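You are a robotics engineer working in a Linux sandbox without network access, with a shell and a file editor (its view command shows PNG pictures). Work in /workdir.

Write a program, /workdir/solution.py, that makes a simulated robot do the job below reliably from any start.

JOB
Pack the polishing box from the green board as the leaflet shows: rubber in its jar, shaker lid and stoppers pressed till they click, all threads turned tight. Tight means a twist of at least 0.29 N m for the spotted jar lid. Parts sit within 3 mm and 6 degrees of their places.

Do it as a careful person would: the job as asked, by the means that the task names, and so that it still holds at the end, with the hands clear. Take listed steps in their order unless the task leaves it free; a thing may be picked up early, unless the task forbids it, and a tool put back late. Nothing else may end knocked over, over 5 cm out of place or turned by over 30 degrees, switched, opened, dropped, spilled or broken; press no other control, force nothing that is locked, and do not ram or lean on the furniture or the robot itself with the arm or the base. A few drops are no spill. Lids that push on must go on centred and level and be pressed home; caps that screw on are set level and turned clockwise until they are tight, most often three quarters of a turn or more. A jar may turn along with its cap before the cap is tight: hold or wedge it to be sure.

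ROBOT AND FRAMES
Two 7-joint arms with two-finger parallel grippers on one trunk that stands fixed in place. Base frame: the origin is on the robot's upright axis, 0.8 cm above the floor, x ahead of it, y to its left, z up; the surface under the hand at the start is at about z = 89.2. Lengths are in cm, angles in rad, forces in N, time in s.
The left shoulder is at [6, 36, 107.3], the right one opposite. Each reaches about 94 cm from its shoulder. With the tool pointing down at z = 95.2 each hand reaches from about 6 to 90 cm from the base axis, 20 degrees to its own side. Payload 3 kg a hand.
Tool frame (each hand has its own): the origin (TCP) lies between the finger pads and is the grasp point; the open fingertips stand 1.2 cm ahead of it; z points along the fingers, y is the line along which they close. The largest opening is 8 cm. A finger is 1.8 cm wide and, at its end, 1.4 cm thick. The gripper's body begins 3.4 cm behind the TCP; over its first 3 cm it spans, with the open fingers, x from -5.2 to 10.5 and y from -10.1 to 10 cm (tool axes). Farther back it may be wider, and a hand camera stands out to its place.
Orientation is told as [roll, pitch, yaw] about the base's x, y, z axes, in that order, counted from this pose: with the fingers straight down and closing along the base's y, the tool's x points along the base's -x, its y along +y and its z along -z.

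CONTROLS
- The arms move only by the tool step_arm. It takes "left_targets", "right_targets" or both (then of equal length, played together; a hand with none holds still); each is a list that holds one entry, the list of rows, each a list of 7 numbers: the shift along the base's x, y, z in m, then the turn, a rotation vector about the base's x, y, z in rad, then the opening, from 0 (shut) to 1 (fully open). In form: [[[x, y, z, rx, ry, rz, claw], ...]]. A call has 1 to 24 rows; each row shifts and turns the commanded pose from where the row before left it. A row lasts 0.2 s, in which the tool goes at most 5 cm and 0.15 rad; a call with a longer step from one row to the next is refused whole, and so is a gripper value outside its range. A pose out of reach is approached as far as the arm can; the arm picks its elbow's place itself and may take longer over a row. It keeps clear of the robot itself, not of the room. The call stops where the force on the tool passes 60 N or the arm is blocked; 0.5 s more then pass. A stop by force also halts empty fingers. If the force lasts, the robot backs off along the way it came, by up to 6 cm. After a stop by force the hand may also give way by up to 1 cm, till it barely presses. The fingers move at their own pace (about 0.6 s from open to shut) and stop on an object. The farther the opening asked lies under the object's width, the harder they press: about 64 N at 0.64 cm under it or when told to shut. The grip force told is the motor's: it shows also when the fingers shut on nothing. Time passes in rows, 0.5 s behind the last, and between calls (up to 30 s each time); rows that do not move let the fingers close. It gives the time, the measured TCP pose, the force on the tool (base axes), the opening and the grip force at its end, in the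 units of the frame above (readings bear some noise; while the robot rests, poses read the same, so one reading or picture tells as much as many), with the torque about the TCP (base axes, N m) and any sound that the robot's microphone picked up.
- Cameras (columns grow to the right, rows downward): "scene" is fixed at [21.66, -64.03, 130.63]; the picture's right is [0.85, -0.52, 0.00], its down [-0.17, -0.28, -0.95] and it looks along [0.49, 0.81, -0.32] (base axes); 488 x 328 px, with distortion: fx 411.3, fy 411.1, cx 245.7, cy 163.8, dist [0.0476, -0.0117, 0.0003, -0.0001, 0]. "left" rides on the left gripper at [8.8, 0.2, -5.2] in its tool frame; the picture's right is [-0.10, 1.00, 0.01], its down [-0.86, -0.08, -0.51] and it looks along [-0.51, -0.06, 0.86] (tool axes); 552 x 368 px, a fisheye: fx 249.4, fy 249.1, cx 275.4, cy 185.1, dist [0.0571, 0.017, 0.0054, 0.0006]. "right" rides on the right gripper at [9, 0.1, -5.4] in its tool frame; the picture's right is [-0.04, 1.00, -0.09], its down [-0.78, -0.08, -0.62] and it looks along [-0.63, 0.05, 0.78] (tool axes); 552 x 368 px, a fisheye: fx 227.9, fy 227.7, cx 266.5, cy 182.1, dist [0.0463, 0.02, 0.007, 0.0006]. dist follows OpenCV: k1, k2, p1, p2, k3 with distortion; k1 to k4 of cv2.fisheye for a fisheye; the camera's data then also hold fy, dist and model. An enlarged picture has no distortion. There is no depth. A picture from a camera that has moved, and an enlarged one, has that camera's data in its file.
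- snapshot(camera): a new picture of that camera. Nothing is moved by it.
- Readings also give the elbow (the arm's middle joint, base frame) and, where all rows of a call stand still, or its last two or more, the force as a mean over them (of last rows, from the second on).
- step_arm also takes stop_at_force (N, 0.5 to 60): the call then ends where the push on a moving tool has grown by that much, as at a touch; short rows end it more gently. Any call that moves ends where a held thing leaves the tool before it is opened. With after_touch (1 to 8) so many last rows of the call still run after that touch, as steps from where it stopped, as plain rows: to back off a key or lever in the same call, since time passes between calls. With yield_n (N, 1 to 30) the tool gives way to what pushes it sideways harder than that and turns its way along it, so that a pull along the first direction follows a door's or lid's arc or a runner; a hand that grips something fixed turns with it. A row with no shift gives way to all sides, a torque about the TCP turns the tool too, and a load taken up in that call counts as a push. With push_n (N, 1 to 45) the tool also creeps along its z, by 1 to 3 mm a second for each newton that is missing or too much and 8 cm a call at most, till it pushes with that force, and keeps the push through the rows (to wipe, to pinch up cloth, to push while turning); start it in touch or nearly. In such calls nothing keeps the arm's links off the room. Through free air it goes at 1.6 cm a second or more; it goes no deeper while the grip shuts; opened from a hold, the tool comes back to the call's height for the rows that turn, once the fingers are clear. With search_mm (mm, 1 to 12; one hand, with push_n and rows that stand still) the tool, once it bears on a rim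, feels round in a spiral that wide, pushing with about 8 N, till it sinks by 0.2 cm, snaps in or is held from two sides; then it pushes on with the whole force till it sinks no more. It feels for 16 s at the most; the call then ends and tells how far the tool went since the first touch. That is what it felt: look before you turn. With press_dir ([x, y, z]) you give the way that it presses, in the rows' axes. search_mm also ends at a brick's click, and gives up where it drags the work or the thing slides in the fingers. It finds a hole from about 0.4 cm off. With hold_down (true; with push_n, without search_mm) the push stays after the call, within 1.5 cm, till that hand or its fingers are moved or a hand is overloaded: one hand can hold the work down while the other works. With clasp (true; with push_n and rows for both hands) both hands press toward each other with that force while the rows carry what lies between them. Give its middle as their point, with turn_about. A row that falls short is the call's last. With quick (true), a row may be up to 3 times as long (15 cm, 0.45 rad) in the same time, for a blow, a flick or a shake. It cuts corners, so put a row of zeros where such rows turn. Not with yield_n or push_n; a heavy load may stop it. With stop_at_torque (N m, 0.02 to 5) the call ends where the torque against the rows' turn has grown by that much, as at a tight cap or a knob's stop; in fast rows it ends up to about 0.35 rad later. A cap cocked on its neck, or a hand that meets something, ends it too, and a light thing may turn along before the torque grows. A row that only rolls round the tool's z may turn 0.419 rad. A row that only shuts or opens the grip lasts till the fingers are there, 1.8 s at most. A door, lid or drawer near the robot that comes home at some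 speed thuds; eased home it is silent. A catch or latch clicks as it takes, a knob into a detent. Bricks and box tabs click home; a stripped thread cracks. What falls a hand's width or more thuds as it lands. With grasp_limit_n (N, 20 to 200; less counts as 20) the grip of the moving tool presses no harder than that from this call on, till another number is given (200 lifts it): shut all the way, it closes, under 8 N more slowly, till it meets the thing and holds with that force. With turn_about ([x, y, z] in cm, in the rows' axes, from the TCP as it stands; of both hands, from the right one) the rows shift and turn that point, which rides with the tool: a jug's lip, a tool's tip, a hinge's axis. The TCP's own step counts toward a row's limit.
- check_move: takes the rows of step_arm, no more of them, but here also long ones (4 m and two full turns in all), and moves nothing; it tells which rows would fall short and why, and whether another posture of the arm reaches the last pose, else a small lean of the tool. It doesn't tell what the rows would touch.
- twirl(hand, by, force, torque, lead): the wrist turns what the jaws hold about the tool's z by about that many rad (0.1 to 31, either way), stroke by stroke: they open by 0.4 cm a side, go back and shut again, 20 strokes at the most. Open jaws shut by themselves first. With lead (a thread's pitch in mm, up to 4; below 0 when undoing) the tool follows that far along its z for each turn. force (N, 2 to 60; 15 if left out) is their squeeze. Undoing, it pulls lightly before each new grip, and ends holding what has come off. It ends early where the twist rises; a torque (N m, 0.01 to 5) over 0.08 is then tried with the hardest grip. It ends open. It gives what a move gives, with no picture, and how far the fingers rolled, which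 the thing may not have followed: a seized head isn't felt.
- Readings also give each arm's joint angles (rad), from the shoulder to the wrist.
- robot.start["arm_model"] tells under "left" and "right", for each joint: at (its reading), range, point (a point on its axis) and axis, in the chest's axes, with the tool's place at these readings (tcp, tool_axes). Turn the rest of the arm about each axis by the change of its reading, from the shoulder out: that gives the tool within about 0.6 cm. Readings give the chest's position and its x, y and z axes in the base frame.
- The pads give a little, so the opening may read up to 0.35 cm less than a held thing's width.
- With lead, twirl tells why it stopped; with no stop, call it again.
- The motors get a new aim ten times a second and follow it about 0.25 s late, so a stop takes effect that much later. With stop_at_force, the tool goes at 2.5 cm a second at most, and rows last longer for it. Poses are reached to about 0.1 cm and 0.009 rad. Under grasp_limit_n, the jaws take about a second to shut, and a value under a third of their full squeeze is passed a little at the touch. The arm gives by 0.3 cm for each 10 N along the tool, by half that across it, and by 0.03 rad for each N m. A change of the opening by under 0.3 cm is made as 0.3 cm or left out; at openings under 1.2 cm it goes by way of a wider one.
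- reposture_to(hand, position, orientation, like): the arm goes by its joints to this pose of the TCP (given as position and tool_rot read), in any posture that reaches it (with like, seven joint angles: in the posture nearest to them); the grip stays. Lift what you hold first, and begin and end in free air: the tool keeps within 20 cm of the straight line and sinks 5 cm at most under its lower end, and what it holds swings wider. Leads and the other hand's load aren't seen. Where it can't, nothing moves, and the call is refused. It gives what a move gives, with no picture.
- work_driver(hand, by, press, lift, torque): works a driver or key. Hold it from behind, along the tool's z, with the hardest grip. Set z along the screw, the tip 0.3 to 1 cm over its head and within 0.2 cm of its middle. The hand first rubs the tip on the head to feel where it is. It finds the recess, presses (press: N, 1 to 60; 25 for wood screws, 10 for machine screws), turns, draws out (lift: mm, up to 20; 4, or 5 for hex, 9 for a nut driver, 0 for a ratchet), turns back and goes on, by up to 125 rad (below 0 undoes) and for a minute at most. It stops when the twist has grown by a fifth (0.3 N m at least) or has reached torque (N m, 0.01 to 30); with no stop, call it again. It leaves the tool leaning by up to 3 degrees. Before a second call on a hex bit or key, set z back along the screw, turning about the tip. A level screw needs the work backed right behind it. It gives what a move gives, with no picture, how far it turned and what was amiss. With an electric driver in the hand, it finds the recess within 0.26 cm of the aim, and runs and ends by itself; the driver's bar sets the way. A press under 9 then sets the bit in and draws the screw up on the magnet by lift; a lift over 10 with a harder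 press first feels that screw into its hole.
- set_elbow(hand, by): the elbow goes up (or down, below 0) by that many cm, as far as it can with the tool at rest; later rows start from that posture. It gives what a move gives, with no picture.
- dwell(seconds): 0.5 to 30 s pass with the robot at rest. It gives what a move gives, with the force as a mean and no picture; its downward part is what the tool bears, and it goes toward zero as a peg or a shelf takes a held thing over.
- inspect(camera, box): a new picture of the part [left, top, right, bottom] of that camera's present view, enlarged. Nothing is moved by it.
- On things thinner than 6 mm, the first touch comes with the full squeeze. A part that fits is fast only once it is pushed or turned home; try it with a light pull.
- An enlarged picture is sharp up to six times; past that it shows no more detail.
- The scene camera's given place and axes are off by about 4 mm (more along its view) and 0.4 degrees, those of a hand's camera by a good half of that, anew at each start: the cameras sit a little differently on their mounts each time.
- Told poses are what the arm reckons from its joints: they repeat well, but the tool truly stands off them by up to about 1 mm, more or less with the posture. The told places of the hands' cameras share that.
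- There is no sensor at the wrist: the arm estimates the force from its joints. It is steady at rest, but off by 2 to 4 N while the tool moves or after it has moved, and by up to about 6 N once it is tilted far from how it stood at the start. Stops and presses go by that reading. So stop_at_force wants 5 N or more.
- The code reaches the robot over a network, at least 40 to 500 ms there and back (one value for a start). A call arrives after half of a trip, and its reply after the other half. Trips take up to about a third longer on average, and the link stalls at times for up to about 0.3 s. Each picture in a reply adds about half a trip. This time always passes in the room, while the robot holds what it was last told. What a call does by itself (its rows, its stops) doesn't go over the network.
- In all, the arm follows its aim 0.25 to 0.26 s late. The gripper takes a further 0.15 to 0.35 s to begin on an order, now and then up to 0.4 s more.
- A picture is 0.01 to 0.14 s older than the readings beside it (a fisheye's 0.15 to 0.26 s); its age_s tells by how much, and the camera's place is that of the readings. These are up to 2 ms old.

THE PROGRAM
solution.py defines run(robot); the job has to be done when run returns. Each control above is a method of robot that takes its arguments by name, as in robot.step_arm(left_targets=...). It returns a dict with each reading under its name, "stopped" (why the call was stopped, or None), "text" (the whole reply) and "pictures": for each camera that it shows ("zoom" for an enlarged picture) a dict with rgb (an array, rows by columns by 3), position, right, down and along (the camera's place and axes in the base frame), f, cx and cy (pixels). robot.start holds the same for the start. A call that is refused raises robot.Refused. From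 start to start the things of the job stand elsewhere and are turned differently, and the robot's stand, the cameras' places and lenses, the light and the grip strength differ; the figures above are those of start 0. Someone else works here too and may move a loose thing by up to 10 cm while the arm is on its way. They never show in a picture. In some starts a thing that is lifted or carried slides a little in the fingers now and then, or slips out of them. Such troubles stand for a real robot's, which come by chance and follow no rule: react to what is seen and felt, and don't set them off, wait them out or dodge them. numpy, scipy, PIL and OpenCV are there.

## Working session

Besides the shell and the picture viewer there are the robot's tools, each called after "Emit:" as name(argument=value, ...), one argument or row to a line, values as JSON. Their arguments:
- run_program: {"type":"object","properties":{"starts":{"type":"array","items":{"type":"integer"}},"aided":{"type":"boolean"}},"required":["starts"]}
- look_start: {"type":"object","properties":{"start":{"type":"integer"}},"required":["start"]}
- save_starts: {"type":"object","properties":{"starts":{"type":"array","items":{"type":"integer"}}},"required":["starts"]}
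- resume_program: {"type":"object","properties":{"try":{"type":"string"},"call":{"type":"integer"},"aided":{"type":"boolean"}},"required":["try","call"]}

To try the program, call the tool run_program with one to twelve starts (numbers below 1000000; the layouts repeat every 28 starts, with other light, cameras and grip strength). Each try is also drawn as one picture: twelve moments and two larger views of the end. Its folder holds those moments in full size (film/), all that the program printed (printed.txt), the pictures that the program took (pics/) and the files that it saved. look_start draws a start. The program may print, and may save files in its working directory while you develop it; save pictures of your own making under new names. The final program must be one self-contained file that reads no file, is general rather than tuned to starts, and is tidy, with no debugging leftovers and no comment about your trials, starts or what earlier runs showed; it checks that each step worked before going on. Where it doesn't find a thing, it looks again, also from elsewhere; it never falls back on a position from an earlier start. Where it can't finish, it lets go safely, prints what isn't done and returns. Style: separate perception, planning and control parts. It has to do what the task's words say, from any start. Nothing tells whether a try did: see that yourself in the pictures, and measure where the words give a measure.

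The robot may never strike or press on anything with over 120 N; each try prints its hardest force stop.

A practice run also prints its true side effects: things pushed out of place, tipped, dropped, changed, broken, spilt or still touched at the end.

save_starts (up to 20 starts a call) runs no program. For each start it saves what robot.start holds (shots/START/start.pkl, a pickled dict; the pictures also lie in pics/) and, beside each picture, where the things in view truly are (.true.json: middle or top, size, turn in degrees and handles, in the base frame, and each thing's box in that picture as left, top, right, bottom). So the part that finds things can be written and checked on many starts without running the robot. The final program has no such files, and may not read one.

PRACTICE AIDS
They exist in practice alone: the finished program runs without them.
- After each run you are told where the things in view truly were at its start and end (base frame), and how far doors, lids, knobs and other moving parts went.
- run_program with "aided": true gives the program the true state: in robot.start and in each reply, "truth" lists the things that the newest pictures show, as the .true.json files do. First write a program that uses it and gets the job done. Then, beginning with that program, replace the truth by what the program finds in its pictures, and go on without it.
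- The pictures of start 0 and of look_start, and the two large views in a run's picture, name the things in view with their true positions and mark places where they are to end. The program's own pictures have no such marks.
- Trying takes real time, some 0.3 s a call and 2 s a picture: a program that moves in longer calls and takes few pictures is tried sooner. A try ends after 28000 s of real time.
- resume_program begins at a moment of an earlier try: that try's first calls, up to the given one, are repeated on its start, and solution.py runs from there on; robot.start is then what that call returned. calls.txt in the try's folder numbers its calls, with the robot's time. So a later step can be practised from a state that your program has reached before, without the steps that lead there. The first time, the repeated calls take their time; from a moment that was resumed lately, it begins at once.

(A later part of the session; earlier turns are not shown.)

```bash
cd /workdir && cat src/00_head.py src/10_geometry.py src/20_shapes.py src/24_hand.py src/25_kit.py src/28_scene.py
```

```text
"""Packs the polishing box in the order that its leaflet shows.

The file has five parts: geometry, the shapes of the kit, perception, planning and control.
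Lengths are in cm, angles in rad, forces in N.
"""
import itertools
import re
from contextlib import suppress
from dataclasses import dataclass, replace
from functools import cache, cached_property

import cv2
import numpy as np
from scipy import ndimage, optimize
from scipy.spatial import KDTree
from scipy.spatial.transform import Rotation


# ======================================================================================
# Geometry
# ======================================================================================

X, Y, Z = np.eye(3)


def norm(v):
    return np.sqrt(np.einsum("...i,...i", v, v))


def unit(v):
    v = np.asarray(v, float)
    return v / np.maximum(norm(v), 1e-9)[..., None]


def turn(rotvec):
    return cv2.Rodrigues(np.asarray(rotvec, float))[0]


def rotvec_of(matrix):
    return Rotation.from_matrix(matrix).as_rotvec()


def wrap(angle):
    return (angle + np.pi) % (2 * np.pi) - np.pi


def heading_of(v):
    return np.arctan2(v[..., 1], v[..., 0])


def level(angle):
    """The horizontal unit vector with this heading."""
    return np.stack([np.cos(angle), np.sin(angle), np.zeros_like(angle, float)], -1)


def angle_between(a, b):
    return np.arccos(np.clip(np.sum(unit(a) * unit(b), -1), -1, 1))


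def shortest_turn(a, b):
    """The smallest rotation that takes direction a to direction b."""
    axis = np.cross(a, b)
    if norm(axis) < 1e-8:
        axis = np.cross(a, X if abs(a[0]) < 0.9 else Y)
    return turn(unit(axis) * angle_between(a, b))


def steps(low, high, spacing):
    """Evenly spread values from low to high, at most spacing apart."""
    return np.linspace(low, high, int(np.ceil(abs(high - low) / spacing - 1e-9)) + 1)


def grid(*axes):
    return np.stack(np.meshgrid(*axes, indexing="ij"), -1).reshape(-1, len(axes)).astype(float)


def disc(radius):
    """A round kernel with this radius in cells."""
    span = np.arange(-int(radius + 0.4), int(radius + 0.4) + 1)
    return (np.hypot(*np.meshgrid(span, span)) <= radius + 0.4).astype(np.uint8)


class Pose:
    """A rigid frame: its origin p and its axes, the columns of R."""

    def __init__(self, p=(0, 0, 0), R=None):
        self.p = np.array(p, float)
        self.R = np.eye(3) if R is None else np.array(R, float)

    def __mul__(self, other):
        return Pose(self.p + self.R @ other.p, self.R @ other.R)

    @property
    def axis(self):
        return self.R[:, 2]

    def inverse(self):
        return Pose(-self.R.T @ self.p, self.R.T)

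    def apply(self, points):
        return np.asarray(points) @ self.R.T + self.p

    def local(self, points):
        return (np.asarray(points) - self.p) @ self.R

    def shifted(self, shift):
        return Pose(self.p + shift, self.R)

    def turned(self, matrix, about=None):
        about = self.p if about is None else about
        return Pose(about + matrix @ (self.p - about), matrix @ self.R)

    def is_near(self, other, distance, angle):
        return norm(other.p - self.p) <= distance and norm(rotvec_of(other.R @ self.R.T)) <= angle

    def toward(self, other, share):
        return Pose(self.p + share * (other.p - self.p), turn(share * rotvec_of(other.R @ self.R.T)) @ self.R)


# ======================================================================================
# Shapes
# ======================================================================================

class Shape:
    """A solid in its own frame.

    skin, normals and paints sample its surface; outline(eye) gives the points and tangents
    of the edges seen from there; contains(points) tells which points lie inside.
    """

    def hides(self, points, eye):
        """Which of the points this solid hides from the eye."""
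        rays = unit(eye - points)
        middle = -np.sum(points * rays, -1)
        half = np.sqrt(np.maximum(self.reach ** 2 - np.sum(points ** 2, -1) + middle ** 2, 0))
        near, far = np.maximum(middle - half, 0.12), np.minimum(middle + half, norm(eye - points))
        hidden = far > near
        if hidden.any():
            depths = near[hidden, None] + (far - near)[hidden, None] * (np.arange(24) / 23) ** 1.5
            hidden[hidden] = self.contains(points[hidden, None] + depths[..., None] * rays[hidden, None]).any(1)
        return hidden

    def lift(self, axes):
        """How far the origin lies above the lowest point when the solid has these axes."""
        return -(self.skin @ axes[2]).min()

    @cached_property
    def dabs(self):
        """An even choice of some two hundred painted points of the skin."""
        painted = np.flatnonzero(self.paints != "")
        return painted[(np.arange(200) * 0.618034 % 1 * len(painted)).astype(int)]


class Lathe(Shape):
    """A solid of revolution about z, with its origin at half its height.

    The profile runs from the middle of the foot to the middle of the top. Each row gives a
    radius, a height, the paint of the stretch that ends there, and whether that ring shows
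    as a line.
    """

    def __init__(self, profile, height=None):
        rz = np.array([row[:2] for row in profile], float)
        self.height, self.radius = height or rz[:, 1].max(), rz[:, 0].max()
        self.symmetries = np.array([turn(angle * Z) for angle in np.radians(np.arange(0, 360, 10))])
        self.rz = rz = rz - [0, self.height / 2]
        self.reach = norm(rz).max()
        self.lined = np.array([len(row) > 3 for row in profile])
        self.slopes = unit(np.diff(rz, axis=0)[:, ::-1] * [1, -1])
        skin, normals, paints = [], [], []
        for a, b, slope, row in zip(rz, rz[1:], self.slopes, profile[1:]):
            for share in steps(0, 1, min(0.16 / norm(b - a), 0.5))[1:]:
                r, z = a + share * (b - a)
                ring = level(steps(0, 2 * np.pi, 0.16 / max(r, 0.1))[1:])
                skin.append(r * ring + z * Z)
                normals.append(slope[0] * ring + slope[1] * Z)
                paints += [row[2] if share < 1 else ""] * len(ring)
        self.skin, self.normals, self.paints = np.vstack(skin), np.vstack(normals), np.array(paints)
        section = np.zeros((int(self.height * 50) + 9, int(self.radius * 50) + 5), np.uint8)
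        cv2.fillPoly(section, [np.round((rz + [0, self.height / 2]) * 50 + [0, 4]).astype(np.int32)], 1)
        self.section = cv2.erode(section, np.ones((5, 5))).astype(bool)

    def aligned(self, axes, like):
        """Of the axes that give the same solid as these, those nearest to like."""
        return shortest_turn(like[:, 2], axes[:, 2]) @ like

    def contains(self, points):
        rows, columns = self.section.shape
        r = np.minimum(np.hypot(points[..., 0], points[..., 1]) * 50 + 0.5, columns - 1)
        z = np.clip((points[..., 2] + self.height / 2) * 50 + 4.5, 0, rows - 1)
        return self.section[z.astype(int), r.astype(int)]

    @cache
    def rings(self, spacing):
        """Points round every ring of the profile: the ring's number, the point and its tangent."""
        angles = [steps(0, 2 * np.pi, spacing / r)[1:] for r in self.rz[1:-1, 0]]
        ring, angles = np.repeat(np.arange(len(angles)) + 1, list(map(len, angles))), np.concatenate(angles)
        return ring, self.rz[ring, :1] * level(angles) + self.rz[ring, 1:] * Z, level(angles + np.pi / 2)

    @cache
    def flanks(self, spacing):
        """Points along every stretch of the profile: the stretch's number, the point and its tangent."""
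        lines = [line_points(a, b, spacing) for a, b in zip(self.rz, self.rz[1:])]
        return np.repeat(np.arange(len(lines)), [len(line) for line, _ in lines]), *joined(lines)

    def outline(self, eye, spacing):
        swing = self.slopes[:, 0] * np.hypot(eye[0], eye[1])
        bias = self.slopes[:, 1] * eye[2] - np.sum(self.slopes * self.rz[:-1], 1)
        ring, points, tangents = self.rings(spacing)
        cosines = tangents @ level(heading_of(eye) + np.pi / 2)
        before, after = (swing[k] * cosines + bias[k] > 0 for k in (ring - 1, ring))
        shown = np.where(self.lined[ring], before | after, before ^ after)
        edges = [(points[shown], tangents[shown])]
        grazed = (abs(bias) < abs(swing))[self.flanks(spacing)[0]]
        stretch, *flank = (values[grazed] for values in self.flanks(spacing))
        for side in (-1, 1):
            radial = level(heading_of(eye) + side * np.arccos(-bias[stretch] / swing[stretch]))
            edges.append([rz[:, :1] * radial + rz[:, 1:] * Z for rz in flank])
        points, tangents = joined(edges)
        seen = ~self.hides(points, eye)
        return points[seen], tangents[seen]


class Brick(Shape):
    """A cuboid with bevelled edges."""

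    def __init__(self, size, bevel=0.0, paint=""):
        self.half, self.bevel = np.array(size) / 2, bevel
        self.height, self.radius, self.reach = size[2], norm(self.half[:2]), norm(self.half)
        self.symmetries = Rotation.create_group("D4" if size[0] == size[1] else "D2").as_matrix()
        skin, normals, paints = [], [], []
        for k, side in itertools.product(range(3), (-1, 1)):
            face = grid(*[[side * h] if i == k else steps(bevel - h, h - bevel, 0.16)
                          for i, h in enumerate(self.half)])
            skin.append(face)
            normals.append(np.tile(side * np.eye(3)[k], (len(face), 1)))
            paints += [paint] * len(face)
        self.skin, self.normals, self.paints = np.vstack(skin), np.vstack(normals), np.array(paints)

    def aligned(self, axes, like):
        return max(axes @ self.symmetries, key=lambda other: np.sum(other * like))

    def contains(self, points):
        return (abs(points) < self.half - self.bevel / 2).all(-1)

    def outline(self, eye, spacing):
        corners = np.vstack([grid(*[(-h, h) for h in self.half - self.bevel * (1 - e)]) for e in np.eye(3)])
        seen = (corners - eye) @ shortest_turn(Z, -eye)
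        rim = corners[cv2.convexHull((1000 * seen[:, :2] / seen[:, 2:]).astype(np.float32), returnPoints=False)[:, 0]]
        return polygon_points(rim, spacing)


class Easel(Shape):
    """A leaning sheet with its stand, with its origin in the middle of the sheet."""

    def __init__(self, width, setback, height, depth):
        self.half, self.back = np.array([width, setback, height]) / 2, depth - setback / 2
        self.reach = norm(self.half + (depth - setback) * Y)
        self.corners = self.half * [[-1, -1, -1], [1, -1, -1], [1, 1, 1], [-1, 1, 1]]
        self.skin = grid(steps(-width / 2, width / 2, 0.2), steps(-setback / 2, self.back, 0.2), [0])
        self.skin[:, 2] = np.minimum(self.skin[:, 1] / self.half[1], 1) * self.half[2]

    def contains(self, points):
        x, y, z = np.moveaxis(points / self.half, -1, 0)
        return (abs(x) < 1.02) & (points[..., 1] < self.back) & (z < np.minimum(y, 1) + 0.05) & (z > -1)


def line_points(a, b, spacing):
    """Points along a straight edge, and their tangents."""
    a, b = np.asarray(a, float), np.asarray(b, float)
    count = int(norm(b - a) / spacing + 0.5)
    return a + ((np.arange(count) + 0.5) / max(count, 1))[:, None] * (b - a), np.tile(unit(b - a), (count, 1))


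def polygon_points(corners, spacing):
    return joined(line_points(a, b, spacing) for a, b in zip(corners, np.roll(corners, 1, 0)))


def joined(edges):
    points, tangents = zip(*edges)
    return np.vstack(points), np.vstack(tangents)


def loop_points(centre, size, spacing):
    """Points and tangents round a level circle (one size) or rectangle (two sizes)."""
    if len(size) == 1:
        angles = steps(0, 2 * np.pi, 2 * spacing / size[0])[1:]
        return centre + size[0] / 2 * level(angles), level(angles + np.pi / 2)
    corners = centre + np.array([[1, 1, 0], [-1, 1, 0], [-1, -1, 0], [1, -1, 0]]) * [size[0] / 2, size[1] / 2, 0]
    return polygon_points(corners, spacing)


def crosses_box(points, eye, low, high):
    """Which of the sight lines from the eye to the points pass through the box."""
    rays = points - eye
    rays = np.where(abs(rays) < 1e-9, 1e-9, rays)
    a, b = (np.asarray(low) - eye) / rays, (np.asarray(high) - eye) / rays
    return np.maximum(np.minimum(a, b).max(-1), 0) < np.minimum(np.maximum(a, b).min(-1), 1)


# The hand, as boxes in the tool's frame, and the forearm, as balls: how far each lies behind
# the wrist and toward the robot's middle, and its radius.

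HANDS = ("left", "right")
DOWN = np.diag([-1.0, 1.0, -1.0])
TIP = 1.2
WIDEST = 8.0
TOUCH = 6.0
PAD_MIDDLE, PAD_HALF = 0.35, (0.9, 1.0, 0.85)
PALM = ((-2.1, -10.3, -6.0), (2.1, 10.3, -3.4))
HAND_BOXES = [
    PALM,
    ((-2.7, -10.3, -8.0), (2.7, 10.3, -6.0)),
    ((-3.2, -10.4, -11.5), (3.2, 10.4, -8.0)),
    ((-3.6, -9.0, -15.0), (3.6, 9.0, -11.5)),
    ((-4.4, -3.5, -24.0), (4.4, 3.5, -10.5)),
    ((-5.3, -2.5, -8.2), (-2.7, 2.5, -4.3)),
    ((2.7, -0.8, -9.8), (7.5, 0.8, -6.5)),
    ((7.3, -1.7, -8.3), (11.0, 1.7, -4.7)),
]
FOREARM = [(0, 0, 5), (0, 4, 5), (0, 8, 5), (5, 8, 4.2), (10, 7, 3.8), (15, 4.5, 4.3), (20, 1, 5.5), (27, 0, 5.5)]


def finger_boxes(opening):
    """Pad, slant and root of both fingers."""
    boxes = []
    for half, inner, outer, back, front in ((0.9, 0, 1.4, -0.5, TIP), (1.0, 0.8, 2.1, -1.4, -0.5),
                                            (1.05, 1.2, 2.65, -3.4, -1.4)):
        for side in (-1, 1):
            near, far = sorted((side * (opening / 2 + inner), side * (opening / 2 + outer)))
            boxes.append(((-half, near, back), (half, far, front)))
    return boxes


def cloud_of(boxes, spacing):
    """Points on the faces of the boxes."""
    clouds = []
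    for low, high in boxes:
        points = grid(*[steps(a, b, spacing) for a, b in zip(low, high)])
        clouds.append(points[(np.isclose(points, low) | np.isclose(points, high)).any(1)])
    return np.vstack(clouds)


FINGER_CLOUD = np.vstack([cloud_of([box], 0.3 if box[1][2] > 0 else 0.55) for box in finger_boxes(0)[1::2]])
BODY_CLOUD = np.vstack([cloud_of([box], 0.8 if box[1][2] > -7 else 1.5) for box in HAND_BOXES])


# The box and the board. Places are given in the box's frame: the origin lies under its
# middle on the board, x runs along the row of bottles toward the brush, y from the front
# to that row. The board's frame is the box's as it stands at first.

BOARD_HEIGHT = 91.0
TABLE, DECK, CRUISE = -1.2, 4.6, 13.0
BOX_SIZE = (24.2, 16.6, 5.0)
BAIZE_SIZE = (56.4, 24.4)
LEAFLET = Easel(42.0, 15.1, 26.5, 19.3)


@dataclass(eq=False)
class Level:
    """A level circle (one size) or rectangle (two sizes) at some height, sunk below rim if a hole."""
    centre: tuple
    size: tuple
    height: float
    rim: float = DECK

    def covers(self, places):
        if len(self.size) == 1:
            return norm(places - self.centre) < self.size[0] / 2
        return (abs(places - self.centre) < np.divide(self.size, 2)).all(-1)

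    def edge(self, height, spacing):
        return loop_points(np.array([*self.centre, height]), self.size, spacing)


BOARD, BAIZE = Level((0.0, 0.2), (58.0, 26.0), 0.0, TABLE), Level((0.0, 0.2), BAIZE_SIZE, 0.0, 0.0)
RACKS = [Level((19.5, -8.8), (12.0, 3.2), 1.4, 0.0), Level((-25.5, -8.8), (3.6, 3.6), 2.6, 0.0)]
WALLS, INSET = Level((0.0, 0.0), BOX_SIZE[:2], BOX_SIZE[2], 0.0), Level((0.0, 0.0), (22.6, 15.0), DECK, BOX_SIZE[2])
TERRACES = [BOARD, BAIZE, *RACKS, WALLS, INSET]
RACK_HOLES = [Level((x, -8.8), (1.2,), 0.4, 1.4) for x in (15.5, 19.5, 23.5)] + [Level((-25.5, -8.8), (1.05,), 0.1, 2.6)]
POCKETS = {
    "polish bottle": Level((-7.8, 4.4), (4.76,), 1.2),
    "spirit bottle": Level((-0.5, 4.4), (4.16,), 1.2),
    "oil bottle": Level((6.2, 4.4), (3.56,), 1.2),
    "brush": Level((10.2, 4.8), (1.0,), 1.25),
    "shellac stick": Level((10.2, 0.4), (1.44, 1.44), 1.6),
    "jar": Level((-7.2, -3.8), (5.96,), 2.2),
    "shaker": Level((-0.3, -4.2), (3.66,), 2.6),
    "cork block": Level((7.2, -4.4), (6.76, 2.76), 2.4),
}
HOLES = [*RACK_HOLES, *POCKETS.values()]
OF_BOARD = {BOARD, BAIZE, *RACKS, *RACK_HOLES}


# The loose parts. A part's own z points up when it is packed. Paints are ranges of hue
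# (degrees), saturation and brightness.

LINE = True
PAINTS = {
    "amber": ((17, 38), (0.56, 1.0), (140, 255)),
    "black": ((0, 360), (0.0, 0.15), (15, 95)),
    "blue": ((205, 245), (0.45, 1.0), (50, 255)),
    "brass": ((20, 45), (0.5, 1.0), (35, 150)),
    "bristle": ((5, 38), (0.22, 0.48), (30, 85)),
    "brown": ((5, 26), (0.48, 0.8), (55, 185)),
    "cloth": ((-20, 40), (0.1, 0.5), (10, 56)),
    "cork": ((22, 40), (0.34, 0.55), (85, 240)),
    "cream": ((10, 80), (0.04, 0.3), (140, 255)),
    "frill": ((-10, 28), (0.22, 0.6), (70, 220)),
    "handle": ((5, 26), (0.6, 1.0), (55, 220)),
    "red": ((-32, 6), (0.45, 1.0), (70, 255)),
    "spotted": ((-32, 6), (0.35, 1.0), (70, 255)),
    "tin": ((0, 360), (0.0, 0.15), (62, 255)),
    "yellow": ((28, 56), (0.5, 1.0), (55, 255)),
}


@dataclass
class Grasp:
    """The tool's pose in a part's frame, the width between the pads and how poor the hold is."""
    tool: Pose
    width: float
    cost: float


@dataclass
class Band:
    """A stretch of even width that the pads can close on, along y, with z as its length.

    span, and the heights that the pads' middle may take, count from the part's foot. The pads
    may also stand aside by the offsets; flat is the half width of a level face.
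    """
    width: float
    span: tuple
    heights: tuple
    offsets: tuple = (0.0,)
    flat: float = 0.0
    cost: float = 0.0
    frame: Pose = None


class Kind:
    """One sort of part: its solid, what shows of it, how it can lie and how it can be held."""

    def __init__(self, name, shape, bands, tilts=(0, 90), look=None, clarity=0.65, squeeze=45, soft=False):
        self.name, self.shape, self.bands, self.look, self.clarity = name, shape, bands, look or shape, clarity
        self.squeeze, self.soft = squeeze, soft
        self.rests = [turn(np.radians(tilt) * X) for tilt in tilts]

    @property
    def safe_rests(self):
        """The ways in which the part may be put down: lying, or upright if it is not slender."""
        stands = self.shape.height < 6 * self.shape.radius
        return [rest for rest in self.rests if abs(rest[2, 2]) < 0.1 or (stands and rest[2, 2] > 0.9)]

    @cached_property
    def grasps(self):
        grasps, skin = [], self.shape.skin[::5]
        for band in self.bands:
            frame = band.frame or Pose(-self.shape.height / 2 * Z)
            face = grid(steps(-band.flat, band.flat, 0.1), [0], steps(*band.span, 0.05))
            boxes = np.array(HAND_BOXES + finger_boxes(band.width + 0.2)) + 0.07 * np.array([[-1], [1]])
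            for height, offset, pitch in itertools.product(band.heights, band.offsets, np.radians(np.arange(-180, 180, 7.5))):
                axes = turn(pitch * Y) @ DOWN
                tool = Pose(height * Z + np.copysign(offset, pitch) * X - PAD_MIDDLE * axes[:, 2], axes)
                touched = face[(abs(tool.local(face) - PAD_MIDDLE * Z) < PAD_HALF).all(1)]
                contact = min(norm(np.ptp(touched, axis=0)), 1.7) if len(touched) else 0
                points = (frame * tool).local(skin)[:, None]
                if contact > 0.5 and not ((points > boxes[:, 0]) & (points < boxes[:, 1])).all(-1).any():
                    grasps.append(Grasp(frame * tool, band.width, band.cost + 0.8 / contact + 0.4 * offset))
        return grasps


def bottle(name, r, paint):
    return Kind(name, Lathe([(0, 0), (r - 0.17, 0, paint), (r, 0.17, paint), (r, 2.4, paint), (r, 6.0, ""),
                             (r, 6.4, paint), (0.95, 8.0, paint), (0.95, 8.5, paint), (1.03, 8.6, paint),
                             (1.03, 9.8, paint), (0.58, 9.8, paint, LINE), (0.58, 8.2, ""), (0, 8.2, "")]),
                [Band(2.06, (8.6, 9.8), (9.2, 9.45)), Band(2 * r, (0.2, 6.4), (3.5, 5.6, 6.2), cost=0.2),
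                 Band(2 * r, (0.2, 6.4), (1.2,), cost=1.0)])


def lid(name, r, height, paint, side, top, heights, clarity):
    return Kind(name, Lathe([(0, 0), (r - 0.2, 0, paint, LINE), (r, 0, paint), (r, height - 0.1, side),
                             (r - 0.05, height, paint, LINE), (0, height, top)]),
                [Band(2 * r, (0, height), (*heights, *(height - h for h in heights)), (0.0, 0.45))],
                tilts=(0, 180, 90), clarity=clarity)


JAR = Kind("jar", Lathe([(0, 0), (2.9, 0, ""), (2.9, 3.6, ""), (2.5, 5.0, ""), (2.8, 5.35, ""), (2.5, 5.5, ""),
                         (2.5, 6.8, ""), (0, 6.8, "")]),
           [Band(5.0, (5.6, 6.8), (6.6, 6.9)), Band(5.8, (0.2, 3.6), (2.8,), cost=0.5)],
           look=Lathe([(2.5, 5.3), (2.82, 5.3, "red"), (2.82, 5.4, "red"), (2.5, 5.5, "red"), (2.5, 5.25, "red"),
                       (2.6, 5.25, "")], height=6.8))
RUBBER = Kind("rubber", Lathe([(0, 0), (1.5, 0, ""), (1.65, 1.0, ""), (1.38, 2.8, ""), (1.38, 5.4, ""), (0, 5.4, "")]),
              [Band(2.76, (3.0, 5.4), (4.5, 4.8))],
              look=Lathe([(0, 0), (1.45, 0, "cloth"), (1.62, 0.3, "cloth"), (1.65, 1.2, "cloth"), (1.45, 2.4, "cloth"),
                          (1.0, 3.9, "cloth"), (1.55, 4.8, "frill"), (1.55, 5.1, "frill"), (0, 4.9, "frill")], height=5.4),
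              clarity=0.37, squeeze=25, soft=True)
JAR_LID = lid("spotted jar lid", 2.8, 1.4, "red", "red", "spotted", (1.1, 1.3, 1.5), 0.6)
SHAKER = Kind("shaker", Lathe([(0, 0), (1.75, 0, "tin"), (1.75, 0.3, ""), (1.75, 3.4, "yellow"), (1.75, 3.7, "tin"),
                               (1.57, 3.7, "tin"), (1.57, 4.3, "tin"), (1.5, 4.4, "tin"), (0, 4.4, "tin")]),
              [Band(3.5, (0, 3.7), (3.4, 3.75))], squeeze=32)
SHAKER_LID = lid("shaker lid", 1.85, 1.1, "tin", "", "tin", (1.05, 1.25, 1.42), 0.7)
STICK = Kind("shellac stick", Brick((1.3, 1.3, 6.0), 0.05, "amber"),
             [Band(1.3, (0, 6), (5.0, 5.5, 5.9), (0.0, 0.45, 0.8), 0.65), Band(1.3, (0, 6), (3.5, 4.8, 6.0), (0.95,), 0.65),
              Band(6.0, (-0.65, 0.65), (0.45, 0.95), flat=0.65, frame=Pose(R=turn(np.pi / 2 * X)))], tilts=(90, 0))
BLOCK = Kind("cork block", Brick((6.6, 2.6, 4.4), 0.2, "cork"),
             [Band(2.6, (0.2, 4.2), (3.5, 3.8, 4.1), (0.0, 2.0), 3.1),
              Band(6.6, (0.2, 4.2), (3.8, 4.15), (0.0, 0.3), 1.1, 0.4, Pose(-2.2 * Z, turn(np.pi / 2 * Z))),
              Band(4.4, (-1.1, 1.1), (0.3,), (0.0, 2.0), 3.1, 0.4, Pose(R=turn(np.pi / 2 * X)))])
BLOCK.rests.append(turn(np.pi / 2 * Y))
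POLISH = bottle("polish bottle", 2.3, "brown")
SPIRIT = bottle("spirit bottle", 2.0, "blue")
OIL = bottle("oil bottle", 1.7, "cream")
STOPPER = Kind("stopper", Lathe([(0, 0), (0.43, 0, "cork"), (0.55, 0.15, "cork"), (0.55, 1.0, "cork", LINE),
                                 (1.05, 1.0, "black", LINE), (1.05, 2.08, "black"), (0.98, 2.2, "black", LINE),
                                 (0, 2.2, "black")]),
               [Band(2.1, (1.0, 2.15), (0.75, 1.1, 1.6, 2.05, 2.3), (0.0, 0.4))], tilts=(0, 180, 90, 60), clarity=0.6)
BRUSH = Kind("brush", Lathe([(0, 0), (0.42, 0, "handle"), (0.45, 3.8, "handle"), (0.65, 5.5, "handle"),
                             (0.65, 8.3, "handle"), (0.68, 8.35, ""), (0.68, 9.5, "brass"), (0.9, 10.7, "bristle"),
                             (0.3, 12.4, "bristle"), (0, 12.4, "bristle")]),
             [Band(1.33, (5.5, 9.5), (6.6, 7.6, 8.4, 8.85), (0.0, 0.4, 0.8))])


@dataclass(eq=False)
class Step:
    """One step of the leaflet: a part goes into a pocket, or onto the part that stands there.

    foot is the height of the part's foot above the pocket's floor, depth how far it slides
    in, and short how far above its place it may be let go.
    """
    kind: Kind
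    host: Kind = None
    foot: float = 0.0
    depth: float = None
    short: float = 0.0
    finish: str = None

    def __post_init__(self):
        self.pocket = POCKETS[(self.host or self.kind).name]
        self.depth = self.depth or DECK - self.pocket.height
        self.name = self.kind.name + (f" of the {self.host.name}" if self.kind is STOPPER else "")
        self.place = Pose([*self.pocket.centre, self.pocket.height + self.foot + self.kind.shape.height / 2])

    @cached_property
    def top(self):
        """The level top of the part once it is packed."""
        shape = self.kind.shape
        size = np.ptp(shape.skin[shape.skin[:, 2] > shape.height / 2 - 0.01, :2], axis=0)
        return Level(self.pocket.centre, size[:1] if isinstance(shape, Lathe) else size, self.place.p[2] + shape.height / 2)


GROUPS = [
    [Step(JAR)],
    [Step(RUBBER, JAR, 0.33, 6.5, 3.4)],
    [Step(JAR_LID, JAR, 6.08, 0.72, finish="screw")],
    [Step(SHAKER)],
    [Step(SHAKER_LID, SHAKER, 3.85, 0.55, 0.15, "press")],
    [Step(STICK)],
    [Step(BLOCK)],
    [Step(kind) for kind in (POLISH, SPIRIT, OIL)],
    [Step(STOPPER, kind, 9.0, 0.8, 0.25, "press") for kind in (POLISH, SPIRIT, OIL)],
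    [Step(BRUSH)],
]
STEPS = [step for group in GROUPS for step in group]


@dataclass(eq=False)
class Part:
    """A part, the step that has packed it, how often it was carried, and the tool poses at which that went wrong."""
    kind: Kind
    pose: Pose = None
    packed: Step = None
    carries: int = 0
    mishaps: tuple = ()


class Scene:
    """What is known of the table: the poses of board and box, the parts, and points on other things."""

    def __init__(self):
        self.board = self.box = Pose([60, 0, BOARD_HEIGHT], turn(-np.pi / 2 * Z))
        self.parts = [Part(kind) for kind in (SPIRIT, OIL, POLISH, JAR_LID, BLOCK, STICK, SHAKER, JAR, SHAKER_LID, BRUSH,
                                              RUBBER, STOPPER, STOPPER, STOPPER)]
        self.leaflet = None
        self.clutter = np.zeros((0, 3))

    def place_box(self, box):
        """Sets box and board and, till it is seen, keeps room for the leaflet behind them."""
        self.board = self.box = box
        self.leaflet = box * Pose([0, BAIZE_SIZE[1] / 2 + LEAFLET.half[1] + 4, TABLE + LEAFLET.half[2]])

    def place_part(self, part, pose):
        """Notes where a part was found; what was taken for clutter there is that part."""
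        part.pose = pose
        self.clutter = self.clutter[KDTree(pose.apply(part.kind.shape.skin)).query(self.clutter)[0] > 1.2]

    def trim_clutter(self, point):
        """Gives up a centimetre of the room that is kept above the clutter round this point."""
        self.clutter[norm(self.clutter - point) < 20] -= Z

    def shift(self, board, box):
        """Moves the board with the parts that lie on it, and the box with those that are in it."""
        for part in self.others():
            if self.covers(WALLS, part.pose.p):
                part.pose = box * self.box.inverse() * part.pose
            elif self.covers(BOARD, part.pose.p):
                part.pose = board * self.board.inverse() * part.pose
        self.board, self.box = board, box

    @property
    def done(self):
        return [part.packed for part in self.parts if part.packed]

    def pending(self, wanted):
        return [step for step in wanted if step not in self.done]

    def is_seated(self, step, pose):
        """Whether a part at this pose sits where the step puts it; the rubber may lie anyhow in its jar."""
        place = self.box * step.place
        shift = place.local(pose.p)
        if step.kind.soft:
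            return norm(shift) < 2
        tilt = angle_between(step.kind.shape.aligned(pose.R, place.R)[:, 2], Z)
        return norm(shift[:2]) < 0.45 and -0.7 < shift[2] < 0.4 and tilt < 0.12

    def others(self, *left_out):
        return [part for part in self.parts if part.pose is not None and part not in left_out]

    def solids(self, *left_out):
        """The shapes and poses of the leaflet and the parts."""
        parts = [(part.kind.shape, part.pose) for part in self.others(*left_out)]
        return parts + [(LEAFLET, self.leaflet)] * (self.leaflet is not None)

    def frame(self, area):
        return self.board if area in OF_BOARD else self.box

    def covers(self, area, points):
        return area.covers(self.frame(area).local(points)[..., :2])

    def ground(self, points):
        """The height of the table, the board, the box or a packed part under each point."""
        places = [frame.local(points)[..., :2] for frame in (self.box, self.board)]
        heights = np.full(places[0].shape[:-1], TABLE)
        for area in TERRACES + HOLES + sorted((step.top for step in self.done), key=lambda top: top.height):
            heights[area.covers(places[area in OF_BOARD])] = area.height
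        return self.board.p[2] + heights

    def hides(self, points, eye, *left_out):
        """Which points the board's fittings, the leaflet or an opaque part hide from the eye."""
        hidden = np.zeros(len(points), bool)
        for area in (BOARD, *RACKS, WALLS):
            frame, centre, half = self.frame(area), np.array(area.centre), np.divide(area.size, 2)
            hidden |= crosses_box(frame.local(points), frame.local(eye), [*(centre - half), TABLE], [*(centre + half), area.height - 0.5])
        for shape, pose in self.solids(*left_out):
            if shape is not JAR.shape:
                hidden |= shape.hides(pose.local(points), pose.local(eye))
        return hidden
```

```bash
cd /workdir && cat src/30_view.py src/35_box.py
```

```text
# ======================================================================================
# Perception
# ======================================================================================

CHANNELS = np.array([[0.4, 0.4, 0.2], [1.2, -1.2, 0], [0, 1.2, -1.2]], np.float32)


class View:
    """A picture with its camera, and the pose and opening of the hand that carries it."""

    def __init__(self, picture, hand=None, tool=None, opening=0.0, distance=42.0):
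        self.rgb = np.ascontiguousarray(picture["rgb"])
        self.told = Pose(picture["position"], np.c_[picture["right"], picture["down"], picture["along"]])
        self.pose = self.told
        self.focal = np.array([picture["f"], picture.get("fy", picture["f"])])
        self.centre = np.array([picture["cx"], picture["cy"]])
        self.size = np.array(self.rgb.shape[1::-1])
        self.model, self.dist = picture.get("model"), picture.get("dist")
        self.hand, self.tool, self.opening, self.scale = hand, tool, opening, picture["f"] / distance
        self.smooth = cv2.GaussianBlur(self.rgb.astype(np.float32), (0, 0), 0.7) @ CHANNELS.T
        self.maps = {}

    def project(self, points, pose=None):
        q = (pose or self.pose).local(points)
        if self.model == "fisheye":
            r = np.maximum(norm(q[..., :2]), 1e-9)
            angle = np.minimum(np.arctan2(r, q[..., 2]), 1.5)
            scale = angle * np.polyval([*self.dist[::-1], 1], angle ** 2) / r
        else:
            scale = 1 / np.maximum(q[..., 2], 0.1)
            if self.model:
                r2 = np.minimum((norm(q[..., :2]) * scale) ** 2, 2)
                scale = scale * (1 + self.dist[0] * r2 + self.dist[1] * r2 ** 2)
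        return q[..., :2] * scale[..., None] * self.focal + self.centre

    def cast(self, pixels, heights):
        """The points at these heights that the pixels of an enlarged picture show."""
        rays = np.c_[(pixels - self.centre) / self.focal, np.ones(len(pixels))] @ self.pose.R.T
        return self.pose.p + rays * ((heights - self.pose.p[2]) / rays[:, 2])[:, None]

    def scale_at(self, point):
        """Pixels per cm at this point."""
        return self.focal[0] / max(self.pose.local(point)[2], 1.0)

    def frames(self, points):
        pixels = self.project(points)
        return ((pixels > 3) & (pixels < self.size - 4)).all(-1)

    def stencil(self, points, width):
        """A mask of the pixels within about width cm of the points."""
        mask = np.zeros(self.rgb.shape[:2], np.uint8)
        columns, rows = np.round(self.project(points[self.frames(points)])).astype(int).T
        mask[rows, columns] = 1
        return cv2.dilate(mask, disc(width * self.scale + 0.5))

    def shows(self, points):
        """Which points lie inside the picture and are not behind the camera's own hand."""
        seen = self.frames(points)
        if self.tool is not None:
            low, high = np.array(finger_boxes(self.opening) + [PALM]).transpose(1, 0, 2)
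            seen &= ~crosses_box(self.tool.local(points)[..., None, :], self.tool.local(self.pose.p),
                                 low - 0.12, high + 0.12).any(-1)
        return seen

    def snap(self, points, tangents, reach):
        """Looks across each edge point for the nearest clear edge within reach pixels.

        Gives the pixels found, the edges' normals in the picture and weights from 0 to 1.
        """
        pixels = self.project(points)
        along = unit(self.project(points + 0.01 * tangents) - pixels)
        across = along[:, ::-1] * [1, -1]
        offsets = np.arange(-np.ceil(reach) - 2, np.ceil(reach) + 2.1, 0.5)
        spots = (pixels[:, None, None] + offsets[:, None, None] * across[:, None, None]
                 + np.arange(-3, 3.1, 1.5)[:, None] * along[:, None, None])
        profile = sample(self.smooth, spots).mean(2)
        contrast = norm(profile[:, 4:] - profile[:, :-4]) / (profile[..., 0].mean(1)[:, None] + 12)
        left, middle, right, offsets = contrast[:, :-2], contrast[:, 1:-1], contrast[:, 2:], offsets[3:-3]
        clear = middle ** 2 / (middle ** 2 + 0.07 ** 2) * ((middle >= left) & (middle > right))
        best = (clear * middle ** 0.2 * np.exp(-(offsets / reach) ** 2)).argmax(1)
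        left, middle, right, clear = (a[np.arange(len(best)), best] for a in (left, middle, right, clear))
        fine = np.clip(0.25 * (left - right) / np.minimum(left - 2 * middle + right, -1e-6), -0.25, 0.25)
        return pixels + (offsets[best] + fine)[:, None] * across, across, clear


def sample(image, pixels):
    """The image's values at these pixels, interpolated."""
    count = pixels.size // 2
    padded = np.zeros((count // 256 + 1, 256, 2), np.float32)
    padded.reshape(-1, 2)[:count] = pixels.reshape(-1, 2)
    values = cv2.remap(image, padded, None, cv2.INTER_LINEAR, borderMode=cv2.BORDER_REPLICATE)
    return values.reshape(-1, *image.shape[2:])[:count].reshape(*pixels.shape[:-1], *image.shape[2:])


def edge_map(view, slack):
    """For eight directions, how clear an edge runs within slack pixels of each pixel."""
    slack = int(np.clip(round(slack), 1, 16))
    if ("edges", slack) not in view.maps:
        image = cv2.GaussianBlur(view.smooth, (0, 0), 0.5 + 0.1 * slack)
        light = cv2.blur(image[..., 0], (9, 9)) + 12
        dx, dy = (cv2.Sobel(image, -1, *order, scale=0.25 + 0.012 * slack) for order in ((1, 0), (0, 1)))
        xx, yy, xy = (np.sum(a * b, -1) / light ** 2 for a, b in ((dx, dx), (dy, dy), (dx, dy)))
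        layers = []
        for angle in np.arange(8) * np.pi / 4:
            aligned = np.maximum((xx - yy) * np.float32(np.cos(angle)) + 2 * xy * np.float32(np.sin(angle)), 0)
            layer = aligned ** 3 / ((xx + yy) ** 2 + 1e-12) / (xx + yy + 0.07 ** 2)
            layers.append(cv2.GaussianBlur(cv2.dilate((255 * layer).astype(np.uint8), disc(slack - 1)), (0, 0), 0.5 * slack))
        view.maps["edges", slack] = np.stack(layers)
    return view.maps["edges", slack]


def edge_votes(view, points, tangents, shifts, slack):
    """How well the edges show in the view for each shift of them, allowing slack cm."""
    layers = edge_map(view, slack * view.scale_at(points.mean(0)))
    along = view.project(points + 0.01 * tangents) - view.project(points)
    layer = np.round(heading_of(along) * 8 / np.pi + 4).astype(int) % 8
    pixels = np.round(view.project(points + shifts[:, None])).astype(int)
    inside = ((pixels >= 0) & (pixels < view.size)).all(-1)
    pixels = pixels * inside[..., None]
    return np.where(inside, layers[layer, pixels[..., 1], pixels[..., 0]], 70).mean(1) / 255


def edge_equations(view, points, tangents, reach):
    """For each edge point: how the picture's edge moves with the point, the misfit in pixels,
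    and a weight that fades for faint and for distant edges."""
    found, across, clear = view.snap(points, tangents, reach)
    pixels = view.project(points)
    slopes = np.stack([np.sum((view.project(points + 0.01 * e) - pixels) * across, -1) / 0.01 for e in np.eye(3)], -1)
    misfit = np.sum((found - pixels) * across, -1)
    return slopes, misfit, clear / (1 + (2 * misfit / reach) ** 2) ** 2


def pocket_edges(names, spacing):
    return joined(POCKETS[name].edge(DECK, spacing) for name in names)


def find_baize(views, height):
    """The rough pose of the green board in wide pictures, or None."""
    cells = grid(np.arange(10, 130), np.arange(-90, 90), [height])
    votes = []
    for view in views:
        red, green, blue = np.log(cv2.GaussianBlur(view.rgb, (0, 0), 1).astype(np.float32) + 8).transpose(2, 0, 1)
        greenness = np.clip((green - 0.6 * red - 0.4 * blue - 0.08) / 0.08, 0, 1) * (green > red) * (green > blue)
        votes.append(sample(greenness, view.project(cells)) * view.shows(cells))
    votes = np.sqrt(np.mean(votes, 0)).reshape(120, 180).astype(np.float32)
    best, found = 0.25, None
    for yaw in np.radians(np.arange(-180, 0, 2)):
        local = abs(grid(np.arange(-36, 37), np.arange(-36, 37), [0]) @ turn(yaw * Z))[:, :2]
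        baize = (local < np.array(BAIZE_SIZE) / 2).all(1)
        free = baize & (local > np.array(BOX_SIZE[:2]) / 2).any(1)
        border = ~baize & (local < np.array(BAIZE_SIZE) / 2 + 4).all(1)
        match = cv2.filter2D(votes, -1, (free / free.sum() - border / free.sum()).reshape(73, 73))
        if match.max() > best:
            best, found = match.max(), Pose(cells[match.argmax()], turn(yaw * Z))
    return found


def board_edges(spacing):
    return joined([area.edge(area.height, spacing) for area in RACKS] + [hole.edge(hole.rim, spacing) for hole in RACK_HOLES]
                  + [area.edge(0, 3 * spacing) for area in (BOARD, BAIZE)])


def search_drawing(guess, points, tangents, view, shifts, yaws):
    """Of these shifts and turns of a set of edges, the pose at which the view shows them best."""
    poses = [guess.turned(turn(yaw * Z)) for yaw in np.radians(yaws)]
    votes = np.array([edge_votes(view, pose.apply(points), tangents @ pose.R.T, shifts, 0.3) for pose in poses])
    which, shift = np.unravel_index(votes.argmax(), votes.shape)
    return poses[which].shifted(shifts[shift])


def find_box(view, guess):
    """The empty box's pose from its pockets in one picture, searched near the guess, or None."""
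    sight = guess.apply(DECK * Z) - view.pose.p
    places = grid(steps(-5, 5, 0.4), steps(-5, 5, 0.4), [0])
    shifts = np.vstack([places + rise * sight / sight[2] for rise in (-2, -0.7, 0.7, 2)])
    box = search_drawing(guess, *pocket_edges(POCKETS, 1.2), view, shifts, np.r_[-12:13:2, 168:193:2])
    box, match = fit_drawing(box, *pocket_edges(POCKETS, 0.3), [view], (10, 10, 8, 6, 4, 3, 2), 5.0)
    return box if match > 0.5 else None


def fit_drawing(pose, points, tangents, views, reaches, rise, hidden=None):
    """Fits place and heading of a level set of edges, whose height may be off by about rise.

    Gives the pose and the share of the edges that were found.
    """
    start, match = pose, 0.0
    stiffness = np.array([0.01, 0.01, (3 / rise) ** 2, 1.0])
    seen = [view.shows(pose.apply(points)) for view in views]
    if hidden:
        seen = [shown & ~hidden(pose.apply(points), view.pose.p) for view, shown in zip(views, seen)]
    if np.sum(seen) < 25:
        return pose, match
    for reach in reaches:
        rows, misfits, weights = [], [], []
        for view, shown in zip(views, seen):
            placed = pose.apply(points[shown])
            slopes, misfit, weight = edge_equations(view, placed, tangents[shown] @ pose.R.T, reach)
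            rows.append(np.c_[slopes, np.cross(placed - pose.p, slopes)[:, 2]])
            misfits.append(misfit)
            weights.append(weight)
        rows, misfits, weights = np.vstack(rows), np.concatenate(misfits), np.concatenate(weights)
        change = np.linalg.solve(rows.T * weights @ rows + np.diag(stiffness),
                                 rows.T @ (weights * misfits) + stiffness * np.r_[start.p - pose.p, 0])
        pose, match = pose.turned(turn(change[3] * Z)).shifted(change[:3]), weights.mean()
    return pose, match


def box_edges(scene, spacing):
    """The box's rim and those of its empty pockets."""
    empty = set(POCKETS) - {step.kind.name for step in scene.done}
    return joined([WALLS.edge(WALLS.height, 2.5 * spacing), INSET.edge(INSET.rim, 2.5 * spacing)]
                  + [POCKETS[name].edge(DECK, spacing) for name in sorted(empty)])


def fit_frame(scene, guess, edges, view):
    """The pose of box or board, with these edges, within a few mm of the guess; and the match."""
    return fit_drawing(guess, *edges, [view], 1.2 + np.geomspace(0.4, 0.06, 6) * view.scale, 0.005, scene.hides)


def track_frame(scene, last, edges, view):
    """The pose of box or board, which may have been pushed some way since it was last seen; or None."""
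    seen = ~scene.hides(last.apply(edges[0]), view.pose.p)
    shifts = grid(steps(-4, 4, 0.25), steps(-4, 4, 0.25), [0])
    guess = search_drawing(last, *(values[seen][::3] for values in edges), view, shifts, np.arange(-8, 9))
    pose, match = max((fit_frame(scene, start, edges, view) for start in (last, guess)), key=lambda fit: fit[1])
    return pose if match > 0.45 else None


def find_leaflet(views, pose):
    """The pose of the leaflet, searched near this one, or None."""
    points, tangents = polygon_points(LEAFLET.corners, 0.5)
    shifts = grid(steps(-8, 8, 0.3), steps(-4, 4, 0.3), [0]) @ pose.R.T
    inward = -unit(points)
    votes = np.zeros(len(shifts))
    for view in views:
        seen = view.shows(pose.apply(points))
        inner, outer = (sample(view.smooth[..., 0], view.project(pose.apply((points + step * inward)[seen]) + shifts[:, None]))
                        for step in (0.5, -0.5))
        votes += np.log((inner + 10) / (outer + 10)).clip(0, 0.8).sum(1)
    pose, match = fit_drawing(pose.shifted(shifts[votes.argmax()]), points, tangents, views, (8, 6, 4, 3), 0.1)
    return pose if match > 0.25 else None


def calibrate(views, box):
    """Finds how a hand's camera truly sits, from its views of the box, whose height is known.

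    Gives the camera's offset from its told pose, and the box's pose.
    """
    points, tangents = pocket_edges(POCKETS, 0.25)
    sightings = []
    for view in views:
        pose, match = fit_drawing(box, points, tangents, [view], (22, 22, 16, 12, 8, 6, 4, 3, 2), 5.0)
        if match > 0.5:
            seen = view.shows(pose.apply(points))
            sightings.append((view, points[seen], *view.snap(pose.apply(points[seen]), tangents[seen] @ pose.R.T, 2)))

    def unpack(x):
        return Pose(x[:3], turn(x[3:6])), box.turned(turn(x[8] * Z)).shifted([x[6], x[7], 0])

    def misfits(x):
        offset, pose = unpack(x)
        return np.concatenate([clear * np.sum((view.project(pose.apply(local), view.told * offset) - found) * across, -1)
                               for view, local, found, across, clear in sightings] + [x / spread])

    spread = np.array([0.3, 0.3, 0.3, 0.006, 0.006, 0.006, 2, 2, 0.1])
    return unpack(optimize.least_squares(misfits, np.zeros(9), x_scale=spread, loss="soft_l1").x)
```

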